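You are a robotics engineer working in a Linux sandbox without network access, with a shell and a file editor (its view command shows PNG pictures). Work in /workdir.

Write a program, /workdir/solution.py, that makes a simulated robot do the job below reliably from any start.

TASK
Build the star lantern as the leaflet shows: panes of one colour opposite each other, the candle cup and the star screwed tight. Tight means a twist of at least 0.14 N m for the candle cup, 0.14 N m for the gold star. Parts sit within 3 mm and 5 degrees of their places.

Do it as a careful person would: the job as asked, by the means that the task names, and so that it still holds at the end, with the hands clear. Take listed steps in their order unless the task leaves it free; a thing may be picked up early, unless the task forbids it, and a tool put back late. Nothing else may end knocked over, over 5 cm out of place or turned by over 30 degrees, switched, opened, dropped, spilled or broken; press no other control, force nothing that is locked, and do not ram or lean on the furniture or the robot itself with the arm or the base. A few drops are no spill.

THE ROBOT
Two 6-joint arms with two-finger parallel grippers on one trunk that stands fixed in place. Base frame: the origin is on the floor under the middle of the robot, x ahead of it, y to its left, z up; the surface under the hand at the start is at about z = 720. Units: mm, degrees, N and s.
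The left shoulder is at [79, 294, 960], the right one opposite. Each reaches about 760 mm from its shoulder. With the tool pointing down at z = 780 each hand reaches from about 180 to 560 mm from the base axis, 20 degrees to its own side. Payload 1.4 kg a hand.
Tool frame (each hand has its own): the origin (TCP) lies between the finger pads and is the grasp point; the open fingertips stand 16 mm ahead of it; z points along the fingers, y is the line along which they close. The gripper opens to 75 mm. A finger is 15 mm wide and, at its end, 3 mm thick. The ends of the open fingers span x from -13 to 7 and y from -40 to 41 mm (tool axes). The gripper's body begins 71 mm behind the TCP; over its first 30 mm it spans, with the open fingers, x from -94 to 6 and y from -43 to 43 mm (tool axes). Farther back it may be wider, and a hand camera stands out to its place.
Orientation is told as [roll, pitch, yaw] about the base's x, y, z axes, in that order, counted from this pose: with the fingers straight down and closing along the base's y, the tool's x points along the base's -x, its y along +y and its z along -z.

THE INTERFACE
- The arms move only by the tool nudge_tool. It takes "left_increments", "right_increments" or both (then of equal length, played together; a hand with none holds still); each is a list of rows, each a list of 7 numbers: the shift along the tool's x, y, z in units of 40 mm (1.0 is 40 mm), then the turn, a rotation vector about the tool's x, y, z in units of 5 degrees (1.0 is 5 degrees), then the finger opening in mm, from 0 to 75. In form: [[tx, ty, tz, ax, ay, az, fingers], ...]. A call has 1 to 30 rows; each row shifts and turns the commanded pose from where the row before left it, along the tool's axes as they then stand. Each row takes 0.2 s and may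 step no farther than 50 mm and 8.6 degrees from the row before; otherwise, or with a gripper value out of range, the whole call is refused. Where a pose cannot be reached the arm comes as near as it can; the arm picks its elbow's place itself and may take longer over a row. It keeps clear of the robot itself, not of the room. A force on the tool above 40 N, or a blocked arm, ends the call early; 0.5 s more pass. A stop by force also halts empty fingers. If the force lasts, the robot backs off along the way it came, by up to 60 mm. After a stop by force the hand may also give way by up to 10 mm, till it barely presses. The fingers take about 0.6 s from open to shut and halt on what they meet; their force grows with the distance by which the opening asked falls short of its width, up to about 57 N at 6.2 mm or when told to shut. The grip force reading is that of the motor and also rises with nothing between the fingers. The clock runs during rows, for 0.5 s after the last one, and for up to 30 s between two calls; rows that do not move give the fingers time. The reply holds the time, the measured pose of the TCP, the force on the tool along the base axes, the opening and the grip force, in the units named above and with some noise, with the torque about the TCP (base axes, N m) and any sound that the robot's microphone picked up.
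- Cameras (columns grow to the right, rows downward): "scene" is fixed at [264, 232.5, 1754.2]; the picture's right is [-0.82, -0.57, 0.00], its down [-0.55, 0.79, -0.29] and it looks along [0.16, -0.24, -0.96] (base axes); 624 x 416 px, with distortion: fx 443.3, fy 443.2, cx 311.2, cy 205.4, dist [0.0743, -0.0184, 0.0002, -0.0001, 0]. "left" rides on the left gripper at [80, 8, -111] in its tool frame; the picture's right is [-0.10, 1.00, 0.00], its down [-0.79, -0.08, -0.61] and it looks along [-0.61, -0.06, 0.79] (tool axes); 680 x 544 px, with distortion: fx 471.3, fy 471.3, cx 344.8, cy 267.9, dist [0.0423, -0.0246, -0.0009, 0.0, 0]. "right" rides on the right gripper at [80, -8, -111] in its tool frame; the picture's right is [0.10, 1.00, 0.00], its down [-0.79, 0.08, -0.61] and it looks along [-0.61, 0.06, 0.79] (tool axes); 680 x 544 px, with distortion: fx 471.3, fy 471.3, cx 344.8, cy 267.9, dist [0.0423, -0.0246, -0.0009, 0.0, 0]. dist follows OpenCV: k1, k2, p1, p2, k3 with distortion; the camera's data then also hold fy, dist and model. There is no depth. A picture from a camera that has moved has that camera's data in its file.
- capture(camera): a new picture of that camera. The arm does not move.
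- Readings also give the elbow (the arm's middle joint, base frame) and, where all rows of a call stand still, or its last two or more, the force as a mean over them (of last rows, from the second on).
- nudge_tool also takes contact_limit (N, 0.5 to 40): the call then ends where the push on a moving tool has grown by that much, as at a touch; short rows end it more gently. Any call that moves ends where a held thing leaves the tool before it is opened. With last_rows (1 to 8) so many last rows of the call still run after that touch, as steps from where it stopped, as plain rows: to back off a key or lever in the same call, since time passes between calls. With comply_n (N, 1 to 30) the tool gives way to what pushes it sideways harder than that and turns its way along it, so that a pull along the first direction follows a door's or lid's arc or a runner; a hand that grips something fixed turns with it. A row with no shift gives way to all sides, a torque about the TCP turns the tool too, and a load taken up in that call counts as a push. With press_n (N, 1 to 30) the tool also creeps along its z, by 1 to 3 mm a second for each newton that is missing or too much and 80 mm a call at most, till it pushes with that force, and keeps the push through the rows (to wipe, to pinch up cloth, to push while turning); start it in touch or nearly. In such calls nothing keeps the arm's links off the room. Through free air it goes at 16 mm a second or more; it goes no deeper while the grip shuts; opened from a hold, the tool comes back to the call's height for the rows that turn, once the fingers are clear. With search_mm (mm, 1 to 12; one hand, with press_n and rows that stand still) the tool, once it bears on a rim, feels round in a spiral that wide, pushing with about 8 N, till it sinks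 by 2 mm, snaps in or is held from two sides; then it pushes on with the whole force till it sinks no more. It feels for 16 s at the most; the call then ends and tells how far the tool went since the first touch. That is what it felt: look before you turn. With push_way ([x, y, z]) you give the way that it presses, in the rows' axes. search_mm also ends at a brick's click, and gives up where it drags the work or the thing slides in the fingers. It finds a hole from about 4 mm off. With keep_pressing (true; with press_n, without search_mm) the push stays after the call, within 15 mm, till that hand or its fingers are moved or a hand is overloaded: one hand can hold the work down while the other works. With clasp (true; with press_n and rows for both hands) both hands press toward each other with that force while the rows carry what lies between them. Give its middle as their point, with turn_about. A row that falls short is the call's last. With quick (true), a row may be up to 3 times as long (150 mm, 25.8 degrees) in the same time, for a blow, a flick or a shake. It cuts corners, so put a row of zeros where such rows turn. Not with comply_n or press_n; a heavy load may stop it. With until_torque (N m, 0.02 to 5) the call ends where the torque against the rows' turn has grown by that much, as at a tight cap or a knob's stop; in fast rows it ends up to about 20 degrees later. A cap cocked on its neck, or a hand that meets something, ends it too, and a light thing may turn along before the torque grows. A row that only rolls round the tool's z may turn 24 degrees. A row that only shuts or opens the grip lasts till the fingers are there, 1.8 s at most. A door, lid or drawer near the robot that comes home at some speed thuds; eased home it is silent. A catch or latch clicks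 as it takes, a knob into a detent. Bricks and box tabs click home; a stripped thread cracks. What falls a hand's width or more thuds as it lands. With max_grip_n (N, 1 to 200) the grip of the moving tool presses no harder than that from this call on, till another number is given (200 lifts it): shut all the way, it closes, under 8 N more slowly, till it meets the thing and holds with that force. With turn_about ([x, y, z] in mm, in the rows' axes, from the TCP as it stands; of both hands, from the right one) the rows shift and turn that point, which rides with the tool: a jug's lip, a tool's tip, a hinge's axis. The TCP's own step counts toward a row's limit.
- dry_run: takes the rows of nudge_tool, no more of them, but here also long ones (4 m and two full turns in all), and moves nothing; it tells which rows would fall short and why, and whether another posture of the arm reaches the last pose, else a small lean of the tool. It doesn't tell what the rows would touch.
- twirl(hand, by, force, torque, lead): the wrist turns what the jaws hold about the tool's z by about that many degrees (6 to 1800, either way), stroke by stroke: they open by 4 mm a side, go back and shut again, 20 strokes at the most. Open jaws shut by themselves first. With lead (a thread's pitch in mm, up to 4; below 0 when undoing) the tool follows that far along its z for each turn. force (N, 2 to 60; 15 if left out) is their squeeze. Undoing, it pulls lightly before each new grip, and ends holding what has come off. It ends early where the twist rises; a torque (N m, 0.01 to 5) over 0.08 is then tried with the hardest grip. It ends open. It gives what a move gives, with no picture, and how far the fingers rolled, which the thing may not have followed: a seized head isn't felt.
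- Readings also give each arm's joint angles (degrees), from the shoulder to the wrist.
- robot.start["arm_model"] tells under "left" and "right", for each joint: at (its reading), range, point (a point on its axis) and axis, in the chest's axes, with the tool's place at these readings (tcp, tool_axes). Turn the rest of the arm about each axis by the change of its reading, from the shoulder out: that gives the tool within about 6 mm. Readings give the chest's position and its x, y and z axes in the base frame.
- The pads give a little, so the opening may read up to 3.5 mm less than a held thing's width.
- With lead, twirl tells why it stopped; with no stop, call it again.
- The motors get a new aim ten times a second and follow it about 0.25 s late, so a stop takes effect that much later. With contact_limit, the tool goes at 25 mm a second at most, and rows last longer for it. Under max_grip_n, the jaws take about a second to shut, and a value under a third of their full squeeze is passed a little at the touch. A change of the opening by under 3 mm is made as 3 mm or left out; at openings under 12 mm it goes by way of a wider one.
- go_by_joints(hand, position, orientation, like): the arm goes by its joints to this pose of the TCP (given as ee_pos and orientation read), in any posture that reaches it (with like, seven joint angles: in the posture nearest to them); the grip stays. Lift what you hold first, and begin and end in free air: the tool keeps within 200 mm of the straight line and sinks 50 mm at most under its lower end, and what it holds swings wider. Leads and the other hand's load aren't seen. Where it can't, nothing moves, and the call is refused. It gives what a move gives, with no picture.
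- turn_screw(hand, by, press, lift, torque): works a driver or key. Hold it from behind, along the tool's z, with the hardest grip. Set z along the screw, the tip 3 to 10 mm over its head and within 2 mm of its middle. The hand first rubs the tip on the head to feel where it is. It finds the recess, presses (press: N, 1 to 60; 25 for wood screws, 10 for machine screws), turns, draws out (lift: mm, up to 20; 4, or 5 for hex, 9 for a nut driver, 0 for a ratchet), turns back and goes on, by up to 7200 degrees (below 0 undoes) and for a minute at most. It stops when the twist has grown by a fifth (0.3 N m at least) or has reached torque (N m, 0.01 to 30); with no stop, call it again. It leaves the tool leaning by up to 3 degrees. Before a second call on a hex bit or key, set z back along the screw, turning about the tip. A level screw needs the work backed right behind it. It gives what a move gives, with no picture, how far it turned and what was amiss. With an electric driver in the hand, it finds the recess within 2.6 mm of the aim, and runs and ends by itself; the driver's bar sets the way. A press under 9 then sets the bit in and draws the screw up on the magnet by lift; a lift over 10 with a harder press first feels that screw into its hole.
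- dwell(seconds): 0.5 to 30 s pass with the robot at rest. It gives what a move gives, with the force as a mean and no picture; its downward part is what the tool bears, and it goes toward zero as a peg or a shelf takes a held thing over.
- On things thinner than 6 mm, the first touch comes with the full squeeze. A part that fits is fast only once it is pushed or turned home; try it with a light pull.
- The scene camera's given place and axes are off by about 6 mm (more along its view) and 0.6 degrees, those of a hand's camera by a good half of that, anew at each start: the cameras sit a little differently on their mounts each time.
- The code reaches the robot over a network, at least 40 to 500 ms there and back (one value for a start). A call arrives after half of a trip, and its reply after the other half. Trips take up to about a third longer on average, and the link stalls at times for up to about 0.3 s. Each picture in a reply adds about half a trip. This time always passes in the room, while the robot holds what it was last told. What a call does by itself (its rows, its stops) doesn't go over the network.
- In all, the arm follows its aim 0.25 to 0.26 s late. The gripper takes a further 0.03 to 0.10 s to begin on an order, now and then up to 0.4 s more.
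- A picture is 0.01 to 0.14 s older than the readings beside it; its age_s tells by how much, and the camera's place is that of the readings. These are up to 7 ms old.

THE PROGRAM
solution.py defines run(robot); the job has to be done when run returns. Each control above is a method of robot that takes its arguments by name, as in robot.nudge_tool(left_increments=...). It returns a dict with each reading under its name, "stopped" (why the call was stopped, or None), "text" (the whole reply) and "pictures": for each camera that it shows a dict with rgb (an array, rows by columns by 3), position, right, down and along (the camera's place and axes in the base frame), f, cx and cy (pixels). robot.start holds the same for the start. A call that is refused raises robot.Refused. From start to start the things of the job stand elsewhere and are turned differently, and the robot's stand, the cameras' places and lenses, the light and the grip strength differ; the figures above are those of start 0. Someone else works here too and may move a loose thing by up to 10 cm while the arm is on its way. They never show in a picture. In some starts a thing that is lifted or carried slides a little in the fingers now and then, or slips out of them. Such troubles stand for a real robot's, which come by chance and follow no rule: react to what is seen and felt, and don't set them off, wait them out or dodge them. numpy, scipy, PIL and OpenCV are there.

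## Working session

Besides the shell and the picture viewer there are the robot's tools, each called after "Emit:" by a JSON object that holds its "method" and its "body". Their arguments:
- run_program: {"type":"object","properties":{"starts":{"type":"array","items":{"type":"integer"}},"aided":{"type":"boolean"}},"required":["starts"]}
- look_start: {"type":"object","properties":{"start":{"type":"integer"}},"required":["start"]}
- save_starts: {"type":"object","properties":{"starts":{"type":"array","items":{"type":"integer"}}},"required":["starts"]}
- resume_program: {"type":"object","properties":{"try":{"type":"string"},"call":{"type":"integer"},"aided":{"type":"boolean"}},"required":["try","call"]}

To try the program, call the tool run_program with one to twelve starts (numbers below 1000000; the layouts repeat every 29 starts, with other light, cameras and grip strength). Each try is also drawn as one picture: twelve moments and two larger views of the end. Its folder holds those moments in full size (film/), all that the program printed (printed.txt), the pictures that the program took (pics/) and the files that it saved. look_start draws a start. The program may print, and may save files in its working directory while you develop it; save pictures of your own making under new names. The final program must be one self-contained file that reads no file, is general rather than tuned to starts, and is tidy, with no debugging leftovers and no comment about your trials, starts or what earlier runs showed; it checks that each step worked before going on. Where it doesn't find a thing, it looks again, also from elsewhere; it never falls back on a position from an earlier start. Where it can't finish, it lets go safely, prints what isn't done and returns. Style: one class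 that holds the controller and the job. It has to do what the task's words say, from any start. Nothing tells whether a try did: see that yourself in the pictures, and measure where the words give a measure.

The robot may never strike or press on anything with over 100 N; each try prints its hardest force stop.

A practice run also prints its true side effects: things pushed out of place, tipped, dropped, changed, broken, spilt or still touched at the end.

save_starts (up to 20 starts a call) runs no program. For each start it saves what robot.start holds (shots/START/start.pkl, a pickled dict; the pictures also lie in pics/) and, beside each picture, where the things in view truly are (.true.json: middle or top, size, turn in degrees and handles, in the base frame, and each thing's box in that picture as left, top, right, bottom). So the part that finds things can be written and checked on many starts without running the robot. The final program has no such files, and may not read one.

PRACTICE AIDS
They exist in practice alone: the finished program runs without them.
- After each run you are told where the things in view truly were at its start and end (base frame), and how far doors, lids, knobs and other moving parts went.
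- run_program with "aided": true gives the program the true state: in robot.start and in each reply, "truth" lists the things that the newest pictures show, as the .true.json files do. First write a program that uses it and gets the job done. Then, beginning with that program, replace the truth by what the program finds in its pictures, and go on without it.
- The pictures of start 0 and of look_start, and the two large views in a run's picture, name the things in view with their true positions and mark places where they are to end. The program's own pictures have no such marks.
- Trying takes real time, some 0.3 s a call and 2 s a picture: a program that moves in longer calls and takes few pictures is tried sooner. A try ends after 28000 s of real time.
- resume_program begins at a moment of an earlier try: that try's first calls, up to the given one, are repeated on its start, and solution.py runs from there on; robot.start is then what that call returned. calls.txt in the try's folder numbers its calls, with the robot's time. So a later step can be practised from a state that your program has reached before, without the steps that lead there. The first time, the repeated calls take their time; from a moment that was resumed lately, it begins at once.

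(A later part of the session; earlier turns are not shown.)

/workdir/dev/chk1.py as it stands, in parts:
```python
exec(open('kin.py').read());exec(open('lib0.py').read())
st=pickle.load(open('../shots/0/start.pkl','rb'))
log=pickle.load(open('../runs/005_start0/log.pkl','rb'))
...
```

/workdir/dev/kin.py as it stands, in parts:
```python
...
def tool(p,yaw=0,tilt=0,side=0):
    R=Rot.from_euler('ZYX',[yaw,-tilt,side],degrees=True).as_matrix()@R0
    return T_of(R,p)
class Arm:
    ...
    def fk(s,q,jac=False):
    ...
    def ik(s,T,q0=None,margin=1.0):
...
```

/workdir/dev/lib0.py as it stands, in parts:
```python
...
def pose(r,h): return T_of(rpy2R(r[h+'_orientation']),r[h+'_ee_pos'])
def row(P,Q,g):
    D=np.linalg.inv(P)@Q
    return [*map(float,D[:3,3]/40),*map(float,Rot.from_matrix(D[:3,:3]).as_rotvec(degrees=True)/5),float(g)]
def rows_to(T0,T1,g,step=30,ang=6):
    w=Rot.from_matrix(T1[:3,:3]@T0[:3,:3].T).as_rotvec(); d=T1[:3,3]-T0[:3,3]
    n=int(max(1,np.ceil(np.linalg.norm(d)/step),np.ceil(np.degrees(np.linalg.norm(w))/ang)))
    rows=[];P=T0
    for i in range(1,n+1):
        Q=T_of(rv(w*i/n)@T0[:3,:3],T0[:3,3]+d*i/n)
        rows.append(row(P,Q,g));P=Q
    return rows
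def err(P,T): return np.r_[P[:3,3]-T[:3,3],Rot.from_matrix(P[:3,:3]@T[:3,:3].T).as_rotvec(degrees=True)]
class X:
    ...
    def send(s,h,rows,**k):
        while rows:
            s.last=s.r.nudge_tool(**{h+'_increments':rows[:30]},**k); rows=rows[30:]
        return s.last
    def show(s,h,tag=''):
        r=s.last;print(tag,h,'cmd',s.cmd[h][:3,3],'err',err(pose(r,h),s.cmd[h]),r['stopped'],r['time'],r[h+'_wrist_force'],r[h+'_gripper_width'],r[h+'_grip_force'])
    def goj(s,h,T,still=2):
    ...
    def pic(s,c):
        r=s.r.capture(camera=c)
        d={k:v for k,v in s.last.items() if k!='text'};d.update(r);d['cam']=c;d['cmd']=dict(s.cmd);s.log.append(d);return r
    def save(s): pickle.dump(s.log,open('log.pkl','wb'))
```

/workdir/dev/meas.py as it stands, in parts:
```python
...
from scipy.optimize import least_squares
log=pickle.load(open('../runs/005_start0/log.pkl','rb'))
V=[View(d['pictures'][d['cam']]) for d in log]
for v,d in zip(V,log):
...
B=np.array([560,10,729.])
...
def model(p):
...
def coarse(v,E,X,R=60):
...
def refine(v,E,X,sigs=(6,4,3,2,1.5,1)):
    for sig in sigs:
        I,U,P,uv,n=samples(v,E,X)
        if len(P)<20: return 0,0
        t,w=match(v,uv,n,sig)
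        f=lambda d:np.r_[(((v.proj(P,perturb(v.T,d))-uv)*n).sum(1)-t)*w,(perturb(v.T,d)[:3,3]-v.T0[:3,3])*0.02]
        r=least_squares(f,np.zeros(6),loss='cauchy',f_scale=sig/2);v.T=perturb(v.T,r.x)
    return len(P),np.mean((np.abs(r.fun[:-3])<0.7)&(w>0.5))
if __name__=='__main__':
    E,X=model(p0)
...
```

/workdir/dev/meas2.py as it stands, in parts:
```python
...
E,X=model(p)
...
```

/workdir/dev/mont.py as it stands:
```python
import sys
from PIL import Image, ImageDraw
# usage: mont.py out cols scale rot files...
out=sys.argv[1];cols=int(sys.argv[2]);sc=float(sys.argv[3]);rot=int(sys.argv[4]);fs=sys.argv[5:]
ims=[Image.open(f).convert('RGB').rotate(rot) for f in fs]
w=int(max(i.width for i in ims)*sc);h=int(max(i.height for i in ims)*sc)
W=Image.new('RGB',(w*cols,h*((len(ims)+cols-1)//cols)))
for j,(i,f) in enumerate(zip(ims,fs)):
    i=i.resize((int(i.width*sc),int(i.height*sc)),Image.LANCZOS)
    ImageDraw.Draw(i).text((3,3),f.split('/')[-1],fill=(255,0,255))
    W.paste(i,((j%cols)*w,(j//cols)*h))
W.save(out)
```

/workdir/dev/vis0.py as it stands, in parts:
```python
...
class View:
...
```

View /workdir/tmp/m.png

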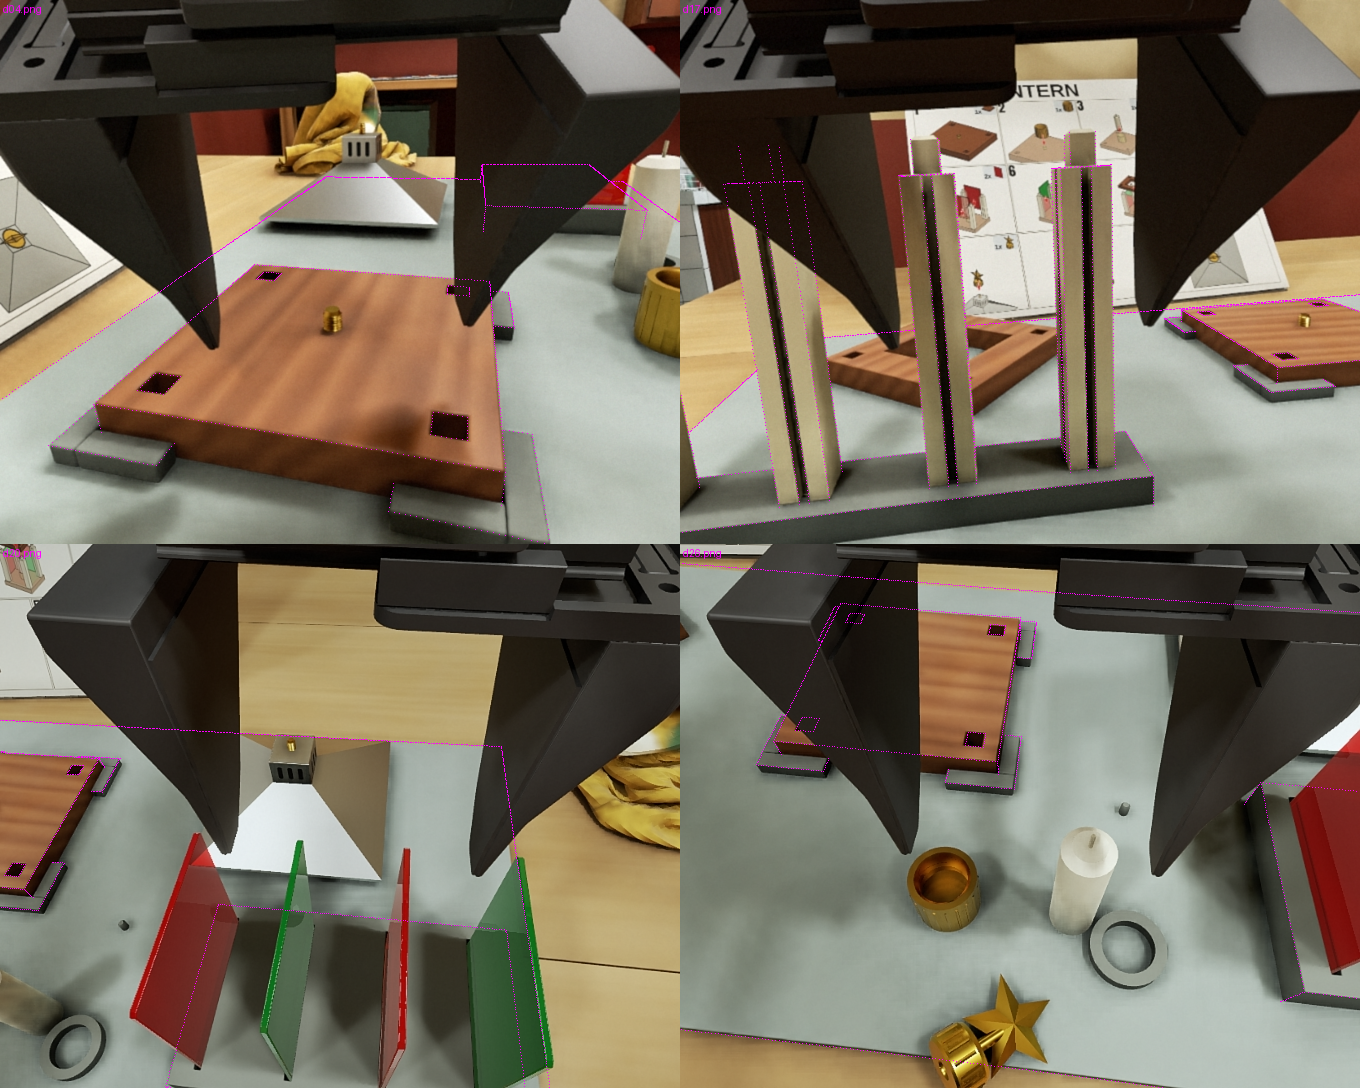

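```bash
cd /workdir
cd dev; cat > ex3.py <<'EOF'
def run(robot):
    x=X(robot);h='left';A=x.arm[h];D=[]
    def qm(): return A.ik(pose(x.last,h),x.q(h))[0]
    def setq(q,still=0,pic=False,tag=''):
        T=A.fk(q);x.send(h,rows_to(x.cmd[h],T,x.g[h],45,8)+[[0,0,0,0,0,0,x.g[h]]]*still);x.cmd[h]=T
        D.append((tag,q.copy(),qm(),x.last[h+'_wrist_force'],x.last[h+'_wrist_torque']))
        if pic: x.pic(h);x.log[-1]['tag']=tag
    x.goj(h,tool([480,150,980],0,25))
    x.goj(h,tool([600,150,940],0,35))
    for g in (75,55,35,15,0,75):
        x.g[h]=g;x.send(h,[[0,0,0,0,0,0,g]]*4);x.pic(h);x.log[-1]['tag']='g%d'%g
    x.goj(h,tool([560,10,830],-20,38))
    q0=A.ik(x.cmd[h],x.q(h))[0]
    S=np.array([1,1,-1,1,1,1.])*np.array([0.5,1,1,1,1,1])
    for a in list(np.arange(0,3.5,0.2))+list(np.arange(3.4,-3.5,-0.2))+list(np.arange(-3.4,0.1,0.2)):
        setq(q0+S*a,tag='ramp')
    for j in (0,3,4,5,1,2):
        for a in ((3,2.2,0,-1.4,-1.9,-2.4,-3,0) if j in(0,4,5) else (3,-3,0)):
            q=q0.copy();q[j]+=a*(0.6 if j==0 else 1);setq(q,1,True,'j%d'%j)
    for rep in range(4):
        setq(q0+S*3*(-1)**rep,1,tag='off')
        d=np.array([0.45,1.7,-1.2,1.0,0.75,0.95]);rows=[];P=x.cmd[h]
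        for k,a in enumerate(np.linspace(1.5,0.7,12)):
            Q=A.fk(q0+d*a*(-1)**k);rows.append(row(P,Q,75));P=Q
        Q=A.fk(q0);rows.append(row(P,Q,75));x.cmd[h]=Q
        try: x.last=robot.nudge_tool(left_increments=rows,quick=True)
        except robot.Refused as e: print(e);break
        setq(q0,tag='dither',pic=True)
    x.goj(h,tool([450,200,980],0,25))
    h='right';A=x.arm[h]
    x.goj(h,tool([480,-300,980],0,25))
    x.goj(h,tool([600,-120,960],35,40))
    for g in (75,55,35,15,0,75):
        x.g[h]=g;x.send(h,[[0,0,0,0,0,0,g]]*4);x.pic(h);x.log[-1]['tag']='g%d'%g
    x.save();pickle.dump(D,open('D.pkl','wb'))
EOF
cat kin.py lib0.py ex3.py > ../solution.py
```

```text
(no output)
```

Emit:
{"method": "run_program", "body": {"starts": [0]}}

```text
start 0: the program ran to its end; ended at 190 s after 183 calls; force stops 0; side effects: none; picture: runs/006_start0/film.png
truly, at the start (base frame, mm): short candle middle [415.0, -103.0, 765.0], turned -8.0 degrees; grooved post middle [430.0, 210.0, 807.0], turned -90.0 degrees; grooved post middle [430.0, 270.0, 807.0], turned -90.0 degrees; grooved post middle [430.0, 330.0, 807.0], turned -90.0 degrees; grooved post middle [430.0, 390.0, 807.0], turned -90.0 degrees; red pane middle [440.0, -217.0, 793.0], turned 0.0 degrees; green pane middle [440.0, -269.0, 793.0], turned 0.0 degrees; red pane middle [440.0, -321.0, 793.0], turned 0.0 degrees; green pane middle [440.0, -373.0, 793.0], turned 0.0 degrees; top frame middle [588.0, 276.0, 738.0], turned -38.0 degrees; tin roof middle [600.0, -240.0, 768.0], turned -90.0 degrees; candle cup middle [415.0, -41.0, 744.0], turned -148.0 degrees; gold star middle [357.0, -75.0, 737.0], turned 36.0 degrees; lantern board middle [515.0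, 10.0, 734.0], turned -90.0 degrees; lantern base middle [560.0, 10.0, 742.0], turned -90.0 degrees; yellow t-shirt middle [685.0, -532.0, 758.0], its own corners (two of the hem, then the upper outer ends) [[687.0, -605.0, 721.0], [677.0, -544.0, 721.0], [771.0, -477.0, 721.0], [605.0, -586.0, 721.0]], the middle of its top edge [687.0, -452.0, 732.0], 18% lying open
truly, at the end (base frame, mm): short candle middle [415.0, -103.0, 765.0], turned -8.0 degrees; grooved post middle [430.0, 270.0, 807.0], turned -90.0 degrees; grooved post middle [430.0, 330.0, 807.0], turned -90.0 degrees; grooved post middle [430.0, 390.0, 807.0], turned -90.0 degrees; red pane middle [440.0, -217.0, 793.0], turned 0.0 degrees; green pane middle [440.0, -269.0, 793.0], turned 0.0 degrees; red pane middle [440.0, -321.0, 793.0], turned 0.0 degrees; green pane middle [440.0, -373.0, 793.0], turned 0.0 degrees; top frame middle [588.0, 276.0, 738.0], turned -38.0 degrees; tin roof middle [600.0, -240.0, 768.0], turned -90.0 degrees; candle cup middle [415.0, -41.0, 744.0], turned -148.0 degrees; gold star middle [357.0, -75.0, 737.0], turned 36.0 degrees; lantern base middle [560.0, 10.0, 742.0], turned -90.0 degrees; lantern board middle [515.0, 10.0, 734.0], turned -90.0 degrees; lantern leaflet middle [820.0, 107.0, 853.0], turned -84.0 degrees
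 left cmd [480. 150. 980.] err [-8.1  3.8  1.8  0.   1.3 -0.3] None 2.3 [-7.9, 4.0, -3.2] 75.1 0.1
 left cmd [600. 150. 940.] err [-8.   -4.1   2.3  -0.75  1.3  -0.31] None 4.7 [-11.3, 2.3, -3.1] 75.1 0.0
 left cmd [560.  10. 830.] err [ 3.    0.8  16.2  -0.52 -0.77  1.11] None 20.8 [-0.3, 0.8, 2.2] 74.7 0.1
 left cmd [450. 200. 980.] err [ 8.6  -2.5  -1.4   0.35 -0.9  -1.03] None 170.2 [5.8, -2.3, 2.2] 74.7 0.1
 right cmd [ 480. -300.  980.] err [-0.2  -0.8  -7.6  -0.1   1.8   0.76] None 173.3 [7.2, -0.9, 1.8] 75.1 0.0
 right cmd [ 600. -120.  960.] err [-4.5  -4.5   3.8  -0.25  0.92 -1.25] None 176.3 [-7.7, -2.4, -1.5] 75.1 0.1
```

```bash
cd /workdir/dev; cat > chk2.py <<'EOF'
exec(open('meas.py').read().split("if __name__")[0].replace('005_start0','006_start0'))
D=pickle.load(open('../runs/006_start0/D.pkl','rb'))
r=[d for d in D if d[0]=='ramp'];q0=r[0][1]
qc=np.array([d[1] for d in r])-q0;qm=np.array([d[2] for d in r])-q0
im=np.full((600,1200,3),255,np.uint8)
for j in range(6):
    o=np.array([200+400*(j%3),150+300*(j//3)]);s=np.array([45,-45])*(2 if j==0 else 1)
    for g in range(-3,4):
        cv2.line(im,tuple(map(int,o+[g*45,-140])),tuple(map(int,o+[g*45,140])),(220,220,220));cv2.line(im,tuple(map(int,o+[-170,g*45])),tuple(map(int,o+[170,g*45])),(220,220,220))
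    P=(o+np.c_[qc[:,j],qm[:,j]]*s).astype(np.int32);cv2.polylines(im,[P],False,(255,0,0))
    for p_ in P: cv2.circle(im,tuple(map(int,p_)),2,(0,0,255),-1)
cv2.imwrite('../tmp/m.png',im)
p=dict(h=18,ho=50,hw=5.25,b1=66,b2=76,bl=40,bh=8,rx0=-148,rx1=-112,ry0=176,ry1=404,rh=14,sh=142,pw=10,gw=1.9,tw=5,qx0=-174,qx1=-66,qy0=-401,qy1=-209,qh=20,bx0=-215,bx1=125,by=420)
E,X=model(p)
st=pickle.load(open('../shots/0/start.pkl','rb'));A=Arm(st,'left')
M=np.linalg.inv(pose(st,'left'))@View(st['pictures']['left']).T
rest=[d for d in D if d[0][0] in 'jd'];k=0;ref=None
for v,d in zip(V,log):
    if d['tag'][0]=='g': continue
    coarse(v,E,X,40);n=refine(v,E,X)
    qr=A.ik(v.T0@np.linalg.inv(M),q0)[0];qt=A.ik(v.T@np.linalg.inv(M),q0)[0]
    print(d['tag'],round(n[1],2),'cmd',rest[k][1]-q0,'read',qr-q0,'true-read',qt-qr);k+=1
EOF
python3 chk2.py | sed 's/  */ /g'
```

```text
j0 0.77 cmd [1.8 0. 0. 0. 0. 0. ] read [ 1.76 -0.98 0.9 -0.89 -0.4 -0.73] true-read [-0.8 -0.36 0.68 -0.66 -1.47 -1.3 ]
j0 0.79 cmd [1.32 0. 0. 0. 0. 0. ] read [ 1.45 -0.98 0.82 -0.65 -0.45 -0.76] true-read [-0.56 -0.36 0.63 -0.61 -1.56 -1.31]
j0 0.79 cmd [0. 0. 0. 0. 0. 0.] read [ 0.07 -0.99 0.83 -0.69 -0.47 -0.67] true-read [-0.47 -0.2 0.35 -0.42 -1.28 -1.17]
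j0 0.81 cmd [-0.84 0. 0. 0. 0. 0. ] read [-0.56 -0.94 0.75 -0.66 -0.47 -0.68] true-read [-0.52 -0.28 0.54 -0.57 -1.5 -1.28]
j0 0.82 cmd [-1.14 0. 0. 0. 0. 0. ] read [-0.86 -0.93 0.75 -0.68 -0.43 -0.57] true-read [-0.58 -0.34 0.63 -0.65 -1.7 -1.41]
j0 0.85 cmd [-1.44 0. 0. 0. 0. 0. ] read [-1.15 -0.88 0.66 -0.63 -0.47 -0.6 ] true-read [-0.63 -0.42 0.77 -0.75 -1.77 -1.43]
j0 0.84 cmd [-1.8 0. 0. 0. 0. 0. ] read [-1.42 -0.89 0.38 -0.18 -0.42 -0.58] true-read [-0.6 -0.41 0.77 -0.79 -1.81 -1.44]
j0 0.8 cmd [0. 0. 0. 0. 0. 0.] read [-0.52 -0.96 0.43 -0.19 -0.42 -0.47] true-read [-0.9 -0.24 0.5 -0.59 -1.53 -1.32]
j3 0.8 cmd [0. 0. 0. 3. 0. 0.] read [-0.53 -0.91 0.41 2.26 -0.46 -0.53] true-read [-0.86 -0.22 0.44 -0.62 -1.48 -1.28]
j3 0.81 cmd [ 0. 0. 0. -3. 0. 0.] read [-0.49 -0.85 0.29 -1.47 -0.44 -0.48] true-read [-0.94 -0.35 0.64 -0.53 -1.64 -1.37]
j3 0.8 cmd [0. 0. 0. 0. 0. 0.] read [-0.46 -0.86 0.32 -1.27 -0.37 -0.52] true-read [-0.92 -0.32 0.57 -0.6 -1.61 -1.28]
j4 0.85 cmd [0. 0. 0. 0. 3. 0.] read [-0.44 -0.81 0.23 -0.85 2.32 -0.49] true-read [-0.95 -0.44 0.81 -0.79 -1.75 -1.4 ]
j4 0.85 cmd [0. 0. 0. 0. 2.2 0. ] read [-0.42 -0.77 0.2 -0.84 2.25 -0.46] true-read [-0.96 -0.44 0.79 -0.77 -1.66 -1.42]
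j4 0.82 cmd [0. 0. 0. 0. 0. 0.] read [-0.43 -0.83 0.31 -0.84 0.51 -0.5 ] true-read [-0.93 -0.34 0.62 -0.65 -1.5 -1.35]
j4 0.81 cmd [ 0. 0. 0. 0. -1.4 0. ] read [-0.4 -0.88 0.37 -0.83 -0.52 -0.46] true-read [-0.88 -0.26 0.51 -0.6 -1.33 -1.3 ]
j4 0.79 cmd [ 0. 0. 0. 0. -1.9 0. ] read [-0.38 -0.78 0.26 -0.58 -1.23 -0.46] true-read [-0.92 -0.3 0.53 -0.56 -1.44 -1.32]
j4 0.81 cmd [ 0. 0. 0. 0. -2.4 0. ] read [-0.38 -0.8 0.25 -0.54 -1.67 -0.48] true-read [-0.84 -0.23 0.44 -0.49 -1.22 -1.21]
j4 0.77 cmd [ 0. 0. 0. 0. -3. 0.] read [-0.38 -0.83 0.34 -0.59 -2.46 -0.49] true-read [-0.82 -0.21 0.4 -0.5 -1.18 -1.18]
j4 0.81 cmd [0. 0. 0. 0. 0. 0.] read [-0.37 -0.79 0.21 -0.48 -0.83 -0.46] true-read [-0.85 -0.26 0.53 -0.58 -1.55 -1.27]
j5 0.77 cmd [0. 0. 0. 0. 0. 3.] read [-0.36 -0.77 0.23 -0.5 -0.78 1.93] true-read [-0.77 -0.18 0.32 -0.38 -1.27 -1.13]
j5 0.78 cmd [0. 0. 0. 0. 0. 2.2] read [-0.35 -0.76 0.23 -0.51 -0.71 1.91] true-read [-0.78 -0.21 0.37 -0.41 -1.34 -1.12]
j5 0.79 cmd [0. 0. 0. 0. 0. 0.] read [-0.32 -0.75 0.18 -0.44 -0.72 0.62] true-read [-0.85 -0.23 0.47 -0.55 -1.45 -1.11]
j5 0.81 cmd [ 0. 0. 0. 0. 0. -1.4] read [-0.32 -0.76 0.21 -0.45 -0.65 -0.71] true-read [-0.84 -0.22 0.46 -0.56 -1.48 -1.13]
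j5 0.81 cmd [ 0. 0. 0. 0. 0. -1.9] read [-0.31 -0.73 0.19 -0.49 -0.65 -1.29] true-read [-0.88 -0.28 0.56 -0.6 -1.6 -1.17]
j5 0.82 cmd [ 0. 0. 0. 0. 0. -2.4] read [-0.3 -0.72 0.22 -0.51 -0.64 -1.54] true-read [-0.88 -0.32 0.57 -0.62 -1.62 -1.19]
j5 0.84 cmd [ 0. 0. 0. 0. 0. -3.] read [-0.28 -0.77 0.26 -0.49 -0.63 -2.21] true-read [-0.93 -0.29 0.58 -0.67 -1.73 -1.26]
j5 0.81 cmd [0. 0. 0. 0. 0. 0.] read [-0.29 -0.66 0.12 -0.45 -0.67 -1. ] true-read [-0.89 -0.33 0.62 -0.63 -1.59 -1.32]
j1 0.84 cmd [0. 3. 0. 0. 0. 0.] read [-0.25 1.8 0.27 -0.51 -0.56 -0.61] true-read [-0.94 -0.4 0.75 -0.79 -1.77 -1.53]
j1 0.78 cmd [ 0. -3. 0. 0. 0. 0.] read [-0.3 -1. 0.14 -0.42 -0.56 -0.64] true-read [-0.77 -0.11 0.46 -0.5 -1.41 -1.22]
j1 0.79 cmd [0. 0. 0. 0. 0. 0.] read [-0.29 -0.85 0.15 -0.45 -0.58 -0.65] true-read [-0.83 -0.35 0.59 -0.59 -1.53 -1.28]
j2 0.86 cmd [0. 0. 3. 0. 0. 0.] read [-0.26 -0.88 2.38 -0.37 -0.59 -0.63] true-read [-0.75 -0.48 0.97 -1. -1.34 -1.33]
j2 0.87 cmd [ 0. 0. -3. 0. 0. 0.] read [-0.25 -0.79 -2.87 -0.1 -0.58 -0.62] true-read [-1.27 -1.34 1.78 -0.71 -2.54 -1.71]
j2 0.86 cmd [0. 0. 0. 0. 0. 0.] read [-0.22 -0.83 -1.82 -0.18 -0.56 -0.61] true-read [-1.34 -1.62 1.97 -0.59 -2.63 -1.75]
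dither 0.86 cmd [0. 0. 0. 0. 0. 0.] read [ 0.24 1.54 -0.15 0.74 0.34 0.29] true-read [-0.53 -0.35 0.9 -0.81 -1.47 -1.34]
dither 0.83 cmd [0. 0. 0. 0. 0. 0.] read [-0.31 -0.88 0.8 -0.68 -0.51 -0.49] true-read [-0.91 -0.3 0.56 -0.58 -1.59 -1.33]
dither 0.84 cmd [0. 0. 0. 0. 0. 0.] read [ 0.14 0.82 -0.11 0.53 0.22 0.31] true-read [-0.61 -0.38 0.9 -0.84 -1.63 -1.35]
dither 0.85 cmd [0. 0. 0. 0. 0. 0.] read [-0.36 -0.68 0.82 -0.69 -0.38 -0.42] true-read [-0.91 -0.36 0.67 -0.68 -1.69 -1.33]
```

View /workdir/tmp/m.png

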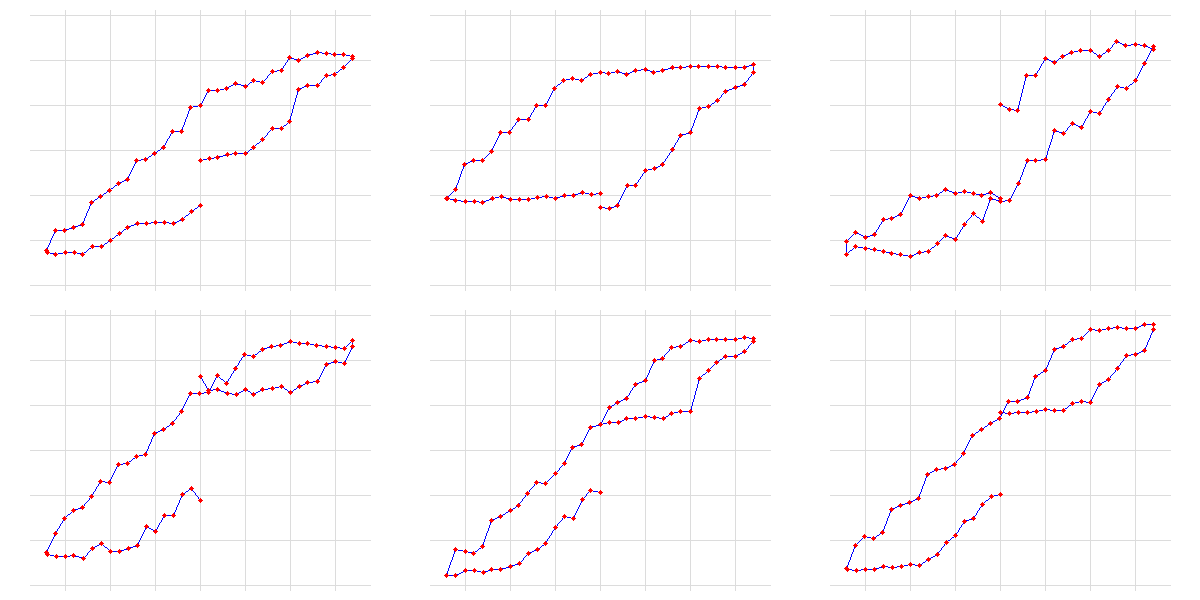

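```bash
cd /workdir/dev; cat >> lib0.py <<'EOF'
def qest(A,r,h):
    q=np.array(r[h+'_joint angles'],float)[[0,1,3,4,5,6]];q0=q.copy();P=pose(r,h)
    for _ in range(2):
        F,J=A.fk(q,True);J=np.radians(J);J[3:]=np.degrees(J[3:])
        e=err(P,F);w=np.array([1/.1]*3+[1/.05]*3)
        q=q+np.linalg.lstsq(np.vstack([J*w[:,None],np.eye(6)/0.04]),np.r_[e*w,(q0-q)/0.04],rcond=None)[0]
    return q
EOF
cat > ex4.py <<'EOF'
def run(robot):
    x=X(robot);h='left';A=x.arm[h];rng=np.random.default_rng(0)
    qm=lambda:qest(A,x.last,h)
    def play(qs,**k):
        rows=[];P=x.cmd[h]
        for q in qs:
            Q=A.fk(q);rows+=rows_to(P,Q,75,49,8.5);P=Q
        x.send(h,rows,**k);x.cmd[h]=P
    x.goj(h,tool([480,150,980],0,25))
    x.goj(h,tool([570,30,880],-10,48))
    q0=A.ik(x.cmd[h],x.q(h))[0]
    d=np.array([0.45,1.7,-1.2,1.0,0.75,0.95]);b=np.array([0,.4,0,0,0,0])
    for n in (1,2):
      for a in (1.0,1.25,1.5,1.75,2.0):
        for s in (1,1,-1,-1):
            q=qm();play([q-b]+[q-b+s*a*d]*n+[q-b]);print('pulse',n,a,s,(qm()-q)*np.sign(d))
    for s in (1,-1):
        q=qm();play([q-b+s*0.7*d]*2);q1=qm();x.last=robot.dwell(seconds=10);print('creep',s,(q1-q)*np.sign(d),(qm()-q1)*np.sign(d))
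    for rep in range(6):
        t=q0+rng.uniform(-1,1,6);qs=[]
        for k,a in enumerate(np.linspace(1.6,0.7,14)): qs+=[t-b+d*a*(-1)**k*(0.3 if k==0 else 1)]*(2 if rep<3 else 3)
        play(qs+[t-b]);print('dither',qm()-t,x.last['time'])
    for rep in range(12):
        t=q0+rng.uniform(-.3,.3,6)
        if rep<6: play([t-b-2.5*d,t-b-2.5*d,t-b-2.5*d,t-b-d,t-b+d,t-b+d])
        else: play([t-b-2.5*d,t-b-2.5*d,t-b-2.5*d]+[t-b+d*a for a in np.linspace(-0.5,1,10)])
        print('reapp',qm()-t)
EOF
cat kin.py lib0.py ex4.py > ../solution.py
```

```text
(no output)
```

Emit:
{"method": "run_program", "body": {"starts": [0]}}

```text
start 0: the program ran to its end; ended at 173 s after 67 calls; force stops 0; side effects: none; picture: runs/007_start0/film.png
truly, at the start (base frame, mm): short candle middle [415.0, -103.0, 765.0], turned -8.0 degrees; grooved post middle [430.0, 210.0, 807.0], turned -90.0 degrees; grooved post middle [430.0, 270.0, 807.0], turned -90.0 degrees; grooved post middle [430.0, 330.0, 807.0], turned -90.0 degrees; grooved post middle [430.0, 390.0, 807.0], turned -90.0 degrees; red pane middle [440.0, -217.0, 793.0], turned 0.0 degrees; green pane middle [440.0, -269.0, 793.0], turned 0.0 degrees; red pane middle [440.0, -321.0, 793.0], turned 0.0 degrees; green pane middle [440.0, -373.0, 793.0], turned 0.0 degrees; top frame middle [588.0, 276.0, 738.0], turned -38.0 degrees; tin roof middle [600.0, -240.0, 768.0], turned -90.0 degrees; candle cup middle [415.0, -41.0, 744.0], turned -148.0 degrees; gold star middle [357.0, -75.0, 737.0], turned 36.0 degrees; lantern board middle [515.0, 10.0, 734.0], turned -90.0 degrees; lantern base middle [560.0, 10.0, 742.0], turned -90.0 degrees; yellow t-shirt middle [685.0, -532.0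, 758.0], its own corners (two of the hem, then the upper outer ends) [[687.0, -605.0, 721.0], [677.0, -544.0, 721.0], [771.0, -477.0, 721.0], [605.0, -586.0, 721.0]], the middle of its top edge [687.0, -452.0, 732.0], 18% lying open
truly, at the end (base frame, mm): short candle middle [415.0, -103.0, 765.0], turned -8.0 degrees; grooved post middle [430.0, 210.0, 807.0], turned -90.0 degrees; grooved post middle [430.0, 270.0, 807.0], turned -90.0 degrees; grooved post middle [430.0, 330.0, 807.0], turned -90.0 degrees; grooved post middle [430.0, 390.0, 807.0], turned -90.0 degrees; red pane middle [440.0, -217.0, 793.0], turned 0.0 degrees; green pane middle [440.0, -269.0, 793.0], turned 0.0 degrees; red pane middle [440.0, -321.0, 793.0], turned 0.0 degrees; green pane middle [440.0, -373.0, 793.0], turned 0.0 degrees; top frame middle [588.0, 276.0, 738.0], turned -38.0 degrees; tin roof middle [600.0, -240.0, 768.0], turned -90.0 degrees; candle cup middle [415.0, -41.0, 744.0], turned -148.0 degrees; gold star middle [357.0, -75.0, 737.0], turned 36.0 degrees; lantern base middle [560.0, 10.0, 742.0], turned -90.0 degrees; lantern board middle [515.0, 10.0, 734.0], turned -90.0 degrees; lantern leaflet middle [820.0, 107.0, 853.0], turned -84.0 degrees
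.01 -0.02 -0.08]
pulse 1 1.5 -1 [ 0.02 -0.02  0.01 -0.02 -0.    0.  ]
pulse 1 1.75 1 [-0.08  0.14  0.14  0.08  0.14  0.18]
pulse 1 1.75 1 [ 0.01 -0.03 -0.04 -0.06  0.08  0.17]
pulse 1 1.75 -1 [-0.   -0.07 -0.18 -0.01 -0.13 -0.27]
pulse 1 1.75 -1 [ 0.03 -0.08 -0.22 -0.   -0.07 -0.09]
pulse 1 2.0 1 [0.04 0.42 0.93 0.49 0.1  0.3 ]
pulse 1 2.0 1 [-0.02  0.11  0.    0.    0.19  0.29]
pulse 1 2.0 -1 [ 0.01 -0.14 -0.43 -0.18 -0.21 -0.19]
pulse 1 2.0 -1 [-0.03 -0.12 -0.23 -0.08 -0.09 -0.32]
pulse 2 1.0 1 [-0.08  0.    0.01 -0.01 -0.1   0.01]
pulse 2 1.0 1 [0.02 0.01 0.17 0.07 0.02 0.03]
pulse 2 1.0 -1 [ 0.04 -0.01 -0.1  -0.09 -0.02 -0.13]
pulse 2 1.0 -1 [ 0.06 -0.05 -0.1  -0.02  0.03 -0.01]
pulse 2 1.25 1 [-0.04  0.07  0.19  0.13  0.17  0.3 ]
pulse 2 1.25 1 [ 0.03 -0.01  0.05  0.07  0.12  0.3 ]
pulse 2 1.25 -1 [ 0.02 -0.2  -0.78 -0.07 -0.15 -0.39]
pulse 2 1.25 -1 [ 0.06 -0.07 -0.26 -0.02 -0.06 -0.28]
pulse 2 1.5 1 [0.05 0.3  0.17 0.03 0.28 0.37]
pulse 2 1.5 1 [0.07 0.36 0.22 0.11 0.22 0.4 ]
pulse 2 1.5 -1 [ 0.05 -0.22 -0.2  -0.03 -0.28 -0.28]
pulse 2 1.5 -1 [-0.04 -0.42 -0.65 -0.07 -0.31 -0.23]
pulse 2 1.75 1 [0.02 0.63 0.72 0.39 0.2  0.42]
pulse 2 1.75 1 [0.21 0.54 0.28 0.23 0.42 0.41]
pulse 2 1.75 -1 [ 0.05 -0.57 -0.4  -0.02 -0.33 -0.41]
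pulse 2 1.75 -1 [-0.04 -0.64 -0.47 -0.02 -0.39 -0.38]
pulse 2 2.0 1 [0.05 1.51 0.91 0.59 0.38 0.65]
pulse 2 2.0 1 [0.18 1.1  0.97 0.52 0.42 0.74]
pulse 2 2.0 -1 [ 0.05 -1.38 -1.59 -0.81 -0.42 -0.64]
pulse 2 2.0 -1 [-0.07 -1.44 -1.74 -0.67 -0.39 -0.68]
creep 1 [ 0.15  0.04  0.07 -0.06  0.07  0.01] [0.06 0.04 0.14 0.07 0.03 0.01]
creep -1 [-0.25 -0.1  -0.02 -0.06 -0.12 -0.12] [-0.02 -0.12 -0.13  0.   -0.07 -0.  ]
dither [ 0.08 -0.28  0.41  0.36  0.01  0.06] 97.0
dither [ 0.08  0.08 -0.41  0.28  0.02  0.01] 103.7
dither [ 0.06 -0.15  0.14  0.07 -0.   -0.11] 110.2
dither [ 0.06  0.15  0.04 -0.01 -0.01 -0.11] 120.4
dither [ 0.13 -0.09  0.68 -0.24 -0.15 -0.2 ] 130.5
dither [ 0.03  0.14  0.51 -0.23 -0.11 -0.15] 140.7
reapp [ 0.04  0.06 -0.19  0.2  -0.24 -0.04]
reapp [ 0.24 -0.07  0.45 -0.02  0.2   0.29]
reapp [ 0.1  -0.23  0.8  -0.83 -0.1   0.07]
reapp [ 0.12  0.17 -0.03 -0.09 -0.01  0.27]
reapp [ 0.19  0.57 -0.64  0.29  0.25  0.28]
reapp [-0.02 -0.29  0.27 -0.14 -0.32  0.03]
reapp [ 0.14  0.05 -0.22  0.07  0.16  0.17]
reapp [-0.05  0.15 -0.74  0.55  0.01  0.24]
reapp [ 0.01  0.05 -0.21 -0.07  0.04  0.25]
reapp [ 0.11  0.28 -0.62  0.19  0.24  0.03]
reapp [-0.08 -0.05 -0.46  0.01 -0.04  0.15]
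reapp [-0.    0.25 -0.58  0.09 -0.08  0.06]
```

```bash
cd /workdir; d=$(ls -d runs/*|tail -1); cut -c1-150 $d/printed.txt | sed 's/  */ /g' | head -36
```

```text
 left cmd [480. 150. 980.] err [-8.3 4.1 1.8 0. 1.1 -0.4] None 2.3 [-7.7, 4.0, -3.1] 75.1 0.1
 left cmd [570. 30. 880.] err [ 1.3 0.1 13.9 -1.43 -0.08 0.44] None 5.9 [0.6, -0.2, 2.7] 75.1 0.0
pulse 1 1.0 1 [-0.03 -0.05 0.06 -0.19 0.01 -0.08]
pulse 1 1.0 1 [-0.04 -0.01 0.01 -0. -0. -0.02]
pulse 1 1.0 -1 [-0.06 -0.06 -0.09 -0.1 0.01 0. ]
pulse 1 1.0 -1 [-0.03 -0.01 0.03 0.07 -0. -0.01]
pulse 1 1.25 1 [ 0.01 0.01 0. 0.02 -0.02 0.09]
pulse 1 1.25 1 [-0.03 0.01 0. -0.01 0.02 0.02]
pulse 1 1.25 -1 [ 0. -0.02 -0.01 0.01 0. 0. ]
pulse 1 1.25 -1 [ 0.06 0.01 -0.03 0.01 -0.02 -0.01]
pulse 1 1.5 1 [-0.05 0. -0.01 0. -0. -0.01]
pulse 1 1.5 1 [0.02 0.01 0.18 0.21 0.11 0.21]
pulse 1 1.5 -1 [ 0.03 -0.03 0. 0.01 -0.02 -0.08]
pulse 1 1.5 -1 [ 0.02 -0.02 0.01 -0.02 -0. 0. ]
pulse 1 1.75 1 [-0.08 0.14 0.14 0.08 0.14 0.18]
pulse 1 1.75 1 [ 0.01 -0.03 -0.04 -0.06 0.08 0.17]
pulse 1 1.75 -1 [-0. -0.07 -0.18 -0.01 -0.13 -0.27]
pulse 1 1.75 -1 [ 0.03 -0.08 -0.22 -0. -0.07 -0.09]
pulse 1 2.0 1 [0.04 0.42 0.93 0.49 0.1 0.3 ]
pulse 1 2.0 1 [-0.02 0.11 0. 0. 0.19 0.29]
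pulse 1 2.0 -1 [ 0.01 -0.14 -0.43 -0.18 -0.21 -0.19]
pulse 1 2.0 -1 [-0.03 -0.12 -0.23 -0.08 -0.09 -0.32]
pulse 2 1.0 1 [-0.08 0. 0.01 -0.01 -0.1 0.01]
pulse 2 1.0 1 [0.02 0.01 0.17 0.07 0.02 0.03]
pulse 2 1.0 -1 [ 0.04 -0.01 -0.1 -0.09 -0.02 -0.13]
pulse 2 1.0 -1 [ 0.06 -0.05 -0.1 -0.02 0.03 -0.01]
pulse 2 1.25 1 [-0.04 0.07 0.19 0.13 0.17 0.3 ]
pulse 2 1.25 1 [ 0.03 -0.01 0.05 0.07 0.12 0.3 ]
pulse 2 1.25 -1 [ 0.02 -0.2 -0.78 -0.07 -0.15 -0.39]
pulse 2 1.25 -1 [ 0.06 -0.07 -0.26 -0.02 -0.06 -0.28]
pulse 2 1.5 1 [0.05 0.3 0.17 0.03 0.28 0.37]
pulse 2 1.5 1 [0.07 0.36 0.22 0.11 0.22 0.4 ]
pulse 2 1.5 -1 [ 0.05 -0.22 -0.2 -0.03 -0.28 -0.28]
pulse 2 1.5 -1 [-0.04 -0.42 -0.65 -0.07 -0.31 -0.23]
pulse 2 1.75 1 [0.02 0.63 0.72 0.39 0.2 0.42]
pulse 2 1.75 1 [0.21 0.54 0.28 0.23 0.42 0.41]
```

```bash
cd /workdir
cd dev; cat > chk3.py <<'EOF'
exec(open('kin.py').read());exec(open('lib0.py').read())
D=pickle.load(open('../runs/006_start0/D.pkl','rb'));st=pickle.load(open('../shots/0/start.pkl','rb'));A=Arm(st,'left')
X=[];Y=[]
for t,qc,qm,F,M in D:
    if t!='ramp':continue
    T,J=A.fk(qm,True);J[:3]/=1000;X.append(np.radians(qc-qm));Y.append(J.T@np.r_[F,M])
X=np.array(X);Y=np.array(Y)
for j in range(6):
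    c=np.polyfit(X[:,j],Y[:,j],1);print(j,c,np.std(Y[:,j]-np.polyval(c,X[:,j])),np.std(Y[:,j]))
EOF
python3 chk3.py
cat > ex5.py <<'EOF'
def run(robot):
    x=X(robot)
    r=robot.go_by_joints(hand='right',position=[380,-150,1000],orientation=[0,-20,0]);print(r['text'][:900]);x.last=r;x.cmd['right']=tool([380,-150,1000],0,20);x.show('right')
    x.goj('left',tool([380,230,1090],-85,50));x.pic('left')
    x.goj('left',tool([400,130,1080],-85,55));x.pic('left')
    x.goj('right',tool([380,-150,1000],70,20));x.pic('left')
    x.g['right']=0;x.goj('right',tool([380,-150,1010],70,20));x.pic('left')
    x.goj('right',tool([380,-150,1010],-60,20));x.pic('left')
    x.g['right']=75;x.goj('right',tool([380,-150,1000],-60,20));x.pic('left')
    x.save()
EOF
cat kin.py lib0.py ex5.py > ../solution.py
```

```text
0 [-71.8    0.02] 0.3212075070065104 0.6533668275381276
1 [15.11  0.15] 0.840969899220333 0.9343449318241921
2 [-135.6     0.33] 0.9064106352028674 2.2527236407227145
3 [97.28  0.43] 0.8098135688370636 1.7230233703640414
4 [14.22 -0.01] 0.1309266590527973 0.20631937374461778
5 [-12.2   -0.02] 0.07525812186832223 0.1717080898808251
```

Emit:
{"method": "run_program", "body": {"starts": [0]}}

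```text
start 0: the program ran to its end; ended at 26 s after 13 calls; force stops 0; side effects: none; picture: runs/008_start0/film.png
truly, at the start (base frame, mm): short candle middle [415.0, -103.0, 765.0], turned -8.0 degrees; grooved post middle [430.0, 210.0, 807.0], turned -90.0 degrees; grooved post middle [430.0, 270.0, 807.0], turned -90.0 degrees; grooved post middle [430.0, 330.0, 807.0], turned -90.0 degrees; grooved post middle [430.0, 390.0, 807.0], turned -90.0 degrees; red pane middle [440.0, -217.0, 793.0], turned 0.0 degrees; green pane middle [440.0, -269.0, 793.0], turned 0.0 degrees; red pane middle [440.0, -321.0, 793.0], turned 0.0 degrees; green pane middle [440.0, -373.0, 793.0], turned 0.0 degrees; top frame middle [588.0, 276.0, 738.0], turned -38.0 degrees; tin roof middle [600.0, -240.0, 768.0], turned -90.0 degrees; candle cup middle [415.0, -41.0, 744.0], turned -148.0 degrees; gold star middle [357.0, -75.0, 737.0], turned 36.0 degrees; lantern board middle [515.0, 10.0, 734.0], turned -90.0 degrees; lantern base middle [560.0, 10.0, 742.0], turned -90.0 degrees; yellow t-shirt middle [685.0, -532.0, 758.0], its own corners (two of the hem, then the upper outer ends) [[687.0, -605.0, 721.0], [677.0, -544.0, 721.0], [771.0, -477.0, 721.0], [605.0, -586.0, 721.0]], the middle of its top edge [687.0, -452.0, 732.0], 18% lying open
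truly, at the end (base frame, mm): short candle middle [415.0, -103.0, 765.0], turned -8.0 degrees; grooved post middle [430.0, 330.0, 807.0], turned -90.0 degrees; grooved post middle [430.0, 390.0, 807.0], turned -90.0 degrees; red pane middle [440.0, -217.0, 793.0], turned 0.0 degrees; green pane middle [440.0, -269.0, 793.0], turned 0.0 degrees; red pane middle [440.0, -321.0, 793.0], turned 0.0 degrees; green pane middle [440.0, -373.0, 793.0], turned 0.0 degrees; top frame middle [588.0, 276.0, 738.0], turned -38.0 degrees; tin roof middle [600.0, -240.0, 768.0], turned -90.0 degrees; candle cup middle [415.0, -41.0, 744.0], turned -148.0 degrees; gold star middle [357.0, -75.0, 737.0], turned 36.0 degrees; lantern board middle [515.0, 10.0, 734.0], turned -90.0 degrees; lantern base middle [560.0, 10.0, 742.0], turned -90.0 degrees
time: 1.6
left_ee_pos: [348.5, 188.2, 946.9]
left_orientation: [-0.2, -0.3, -0.4]
left_wrist_force: [1.1, 0.4, 0.5]
left_wrist_torque: [0.0, 0.0, 0.0]
left_gripper_width: 75.1
left_grip_force: 0.0
left_joint angles: [18.6, 17.3, 0.0, 92.0, 70.3, 89.9, 18.2]
left_elbow: [152.9, 269.0, 1212.0]
right_ee_pos: [378.0, -148.8, 998.2]
right_orientation: [-0.1, -18.3, 3.2]
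right_wrist_force: [5.7, 3.2, 2.9]
right_wrist_torque: [-0.02, 0.1, 0.08]
right_gripper_width: 75.1
right_grip_force: 0.0
right_joint angles: [26.1, 10.8, 0.0, 88.0, 64.2, 97.1, 21.9]
right_elbow: [121.9, -269.0, 1218.9]
chest position: [-0.1, -0.0, 960.2]
chest axes: [[1.0, 0.0, 0.0], [0.0, 1.0, 0.0], [0.0, 0.0, 1.0]]
 right cmd [ 380. -150. 1000.] err [-2.    1.2  -1.8  -0.14  1.7   3.17] None 1.6 [5.7, 3.2, 2.9] 75.1 0.0
UNREACHABLE [ 380.  230. 1090.] 53.679467488163446 [ -5.28  12.48  70.34  87.    40.01 -90.41]
 left cmd [ 400.  130. 1080.] err [ -3.1   -0.8  -15.7    1.67   3.42   0.53] None 7.4 [0.9, -1.1, -2.3] 75.1 0.0
 right cmd [ 380. -150. 1000.] err [-2.1   0.2   0.9  -0.48 -0.73 -0.51] None 12.6 [-7.2, -1.0, -3.9] 75.1 0.0
 right cmd [ 380. -150. 1010.] err [-2.   -0.3   0.6  -0.29 -0.5  -0.4 ] None 14.4 [-6.6, -1.8, -4.5] 0.0 39.2
 right cmd [ 380. -150. 1010.] err [-2.8  -1.4   1.2   1.02 -0.17  0.43] None 23.7 [-5.5, -5.2, -3.7] 0.0 40.2
 right cmd [ 380. -150. 1000.] err [-2.7  -1.2   9.    0.98 -0.09  0.2 ] None 25.5 [1.2, -0.8, 2.9] 74.7 0.1
```

```bash
cd /workdir; d=$(ls -d runs/*|tail -1); cd $d/pics; python3 ../../../dev/mont.py /workdir/tmp/m.png 3 1 180 $(ls *_left.png | tail -6)
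```

```text
(no output)
```

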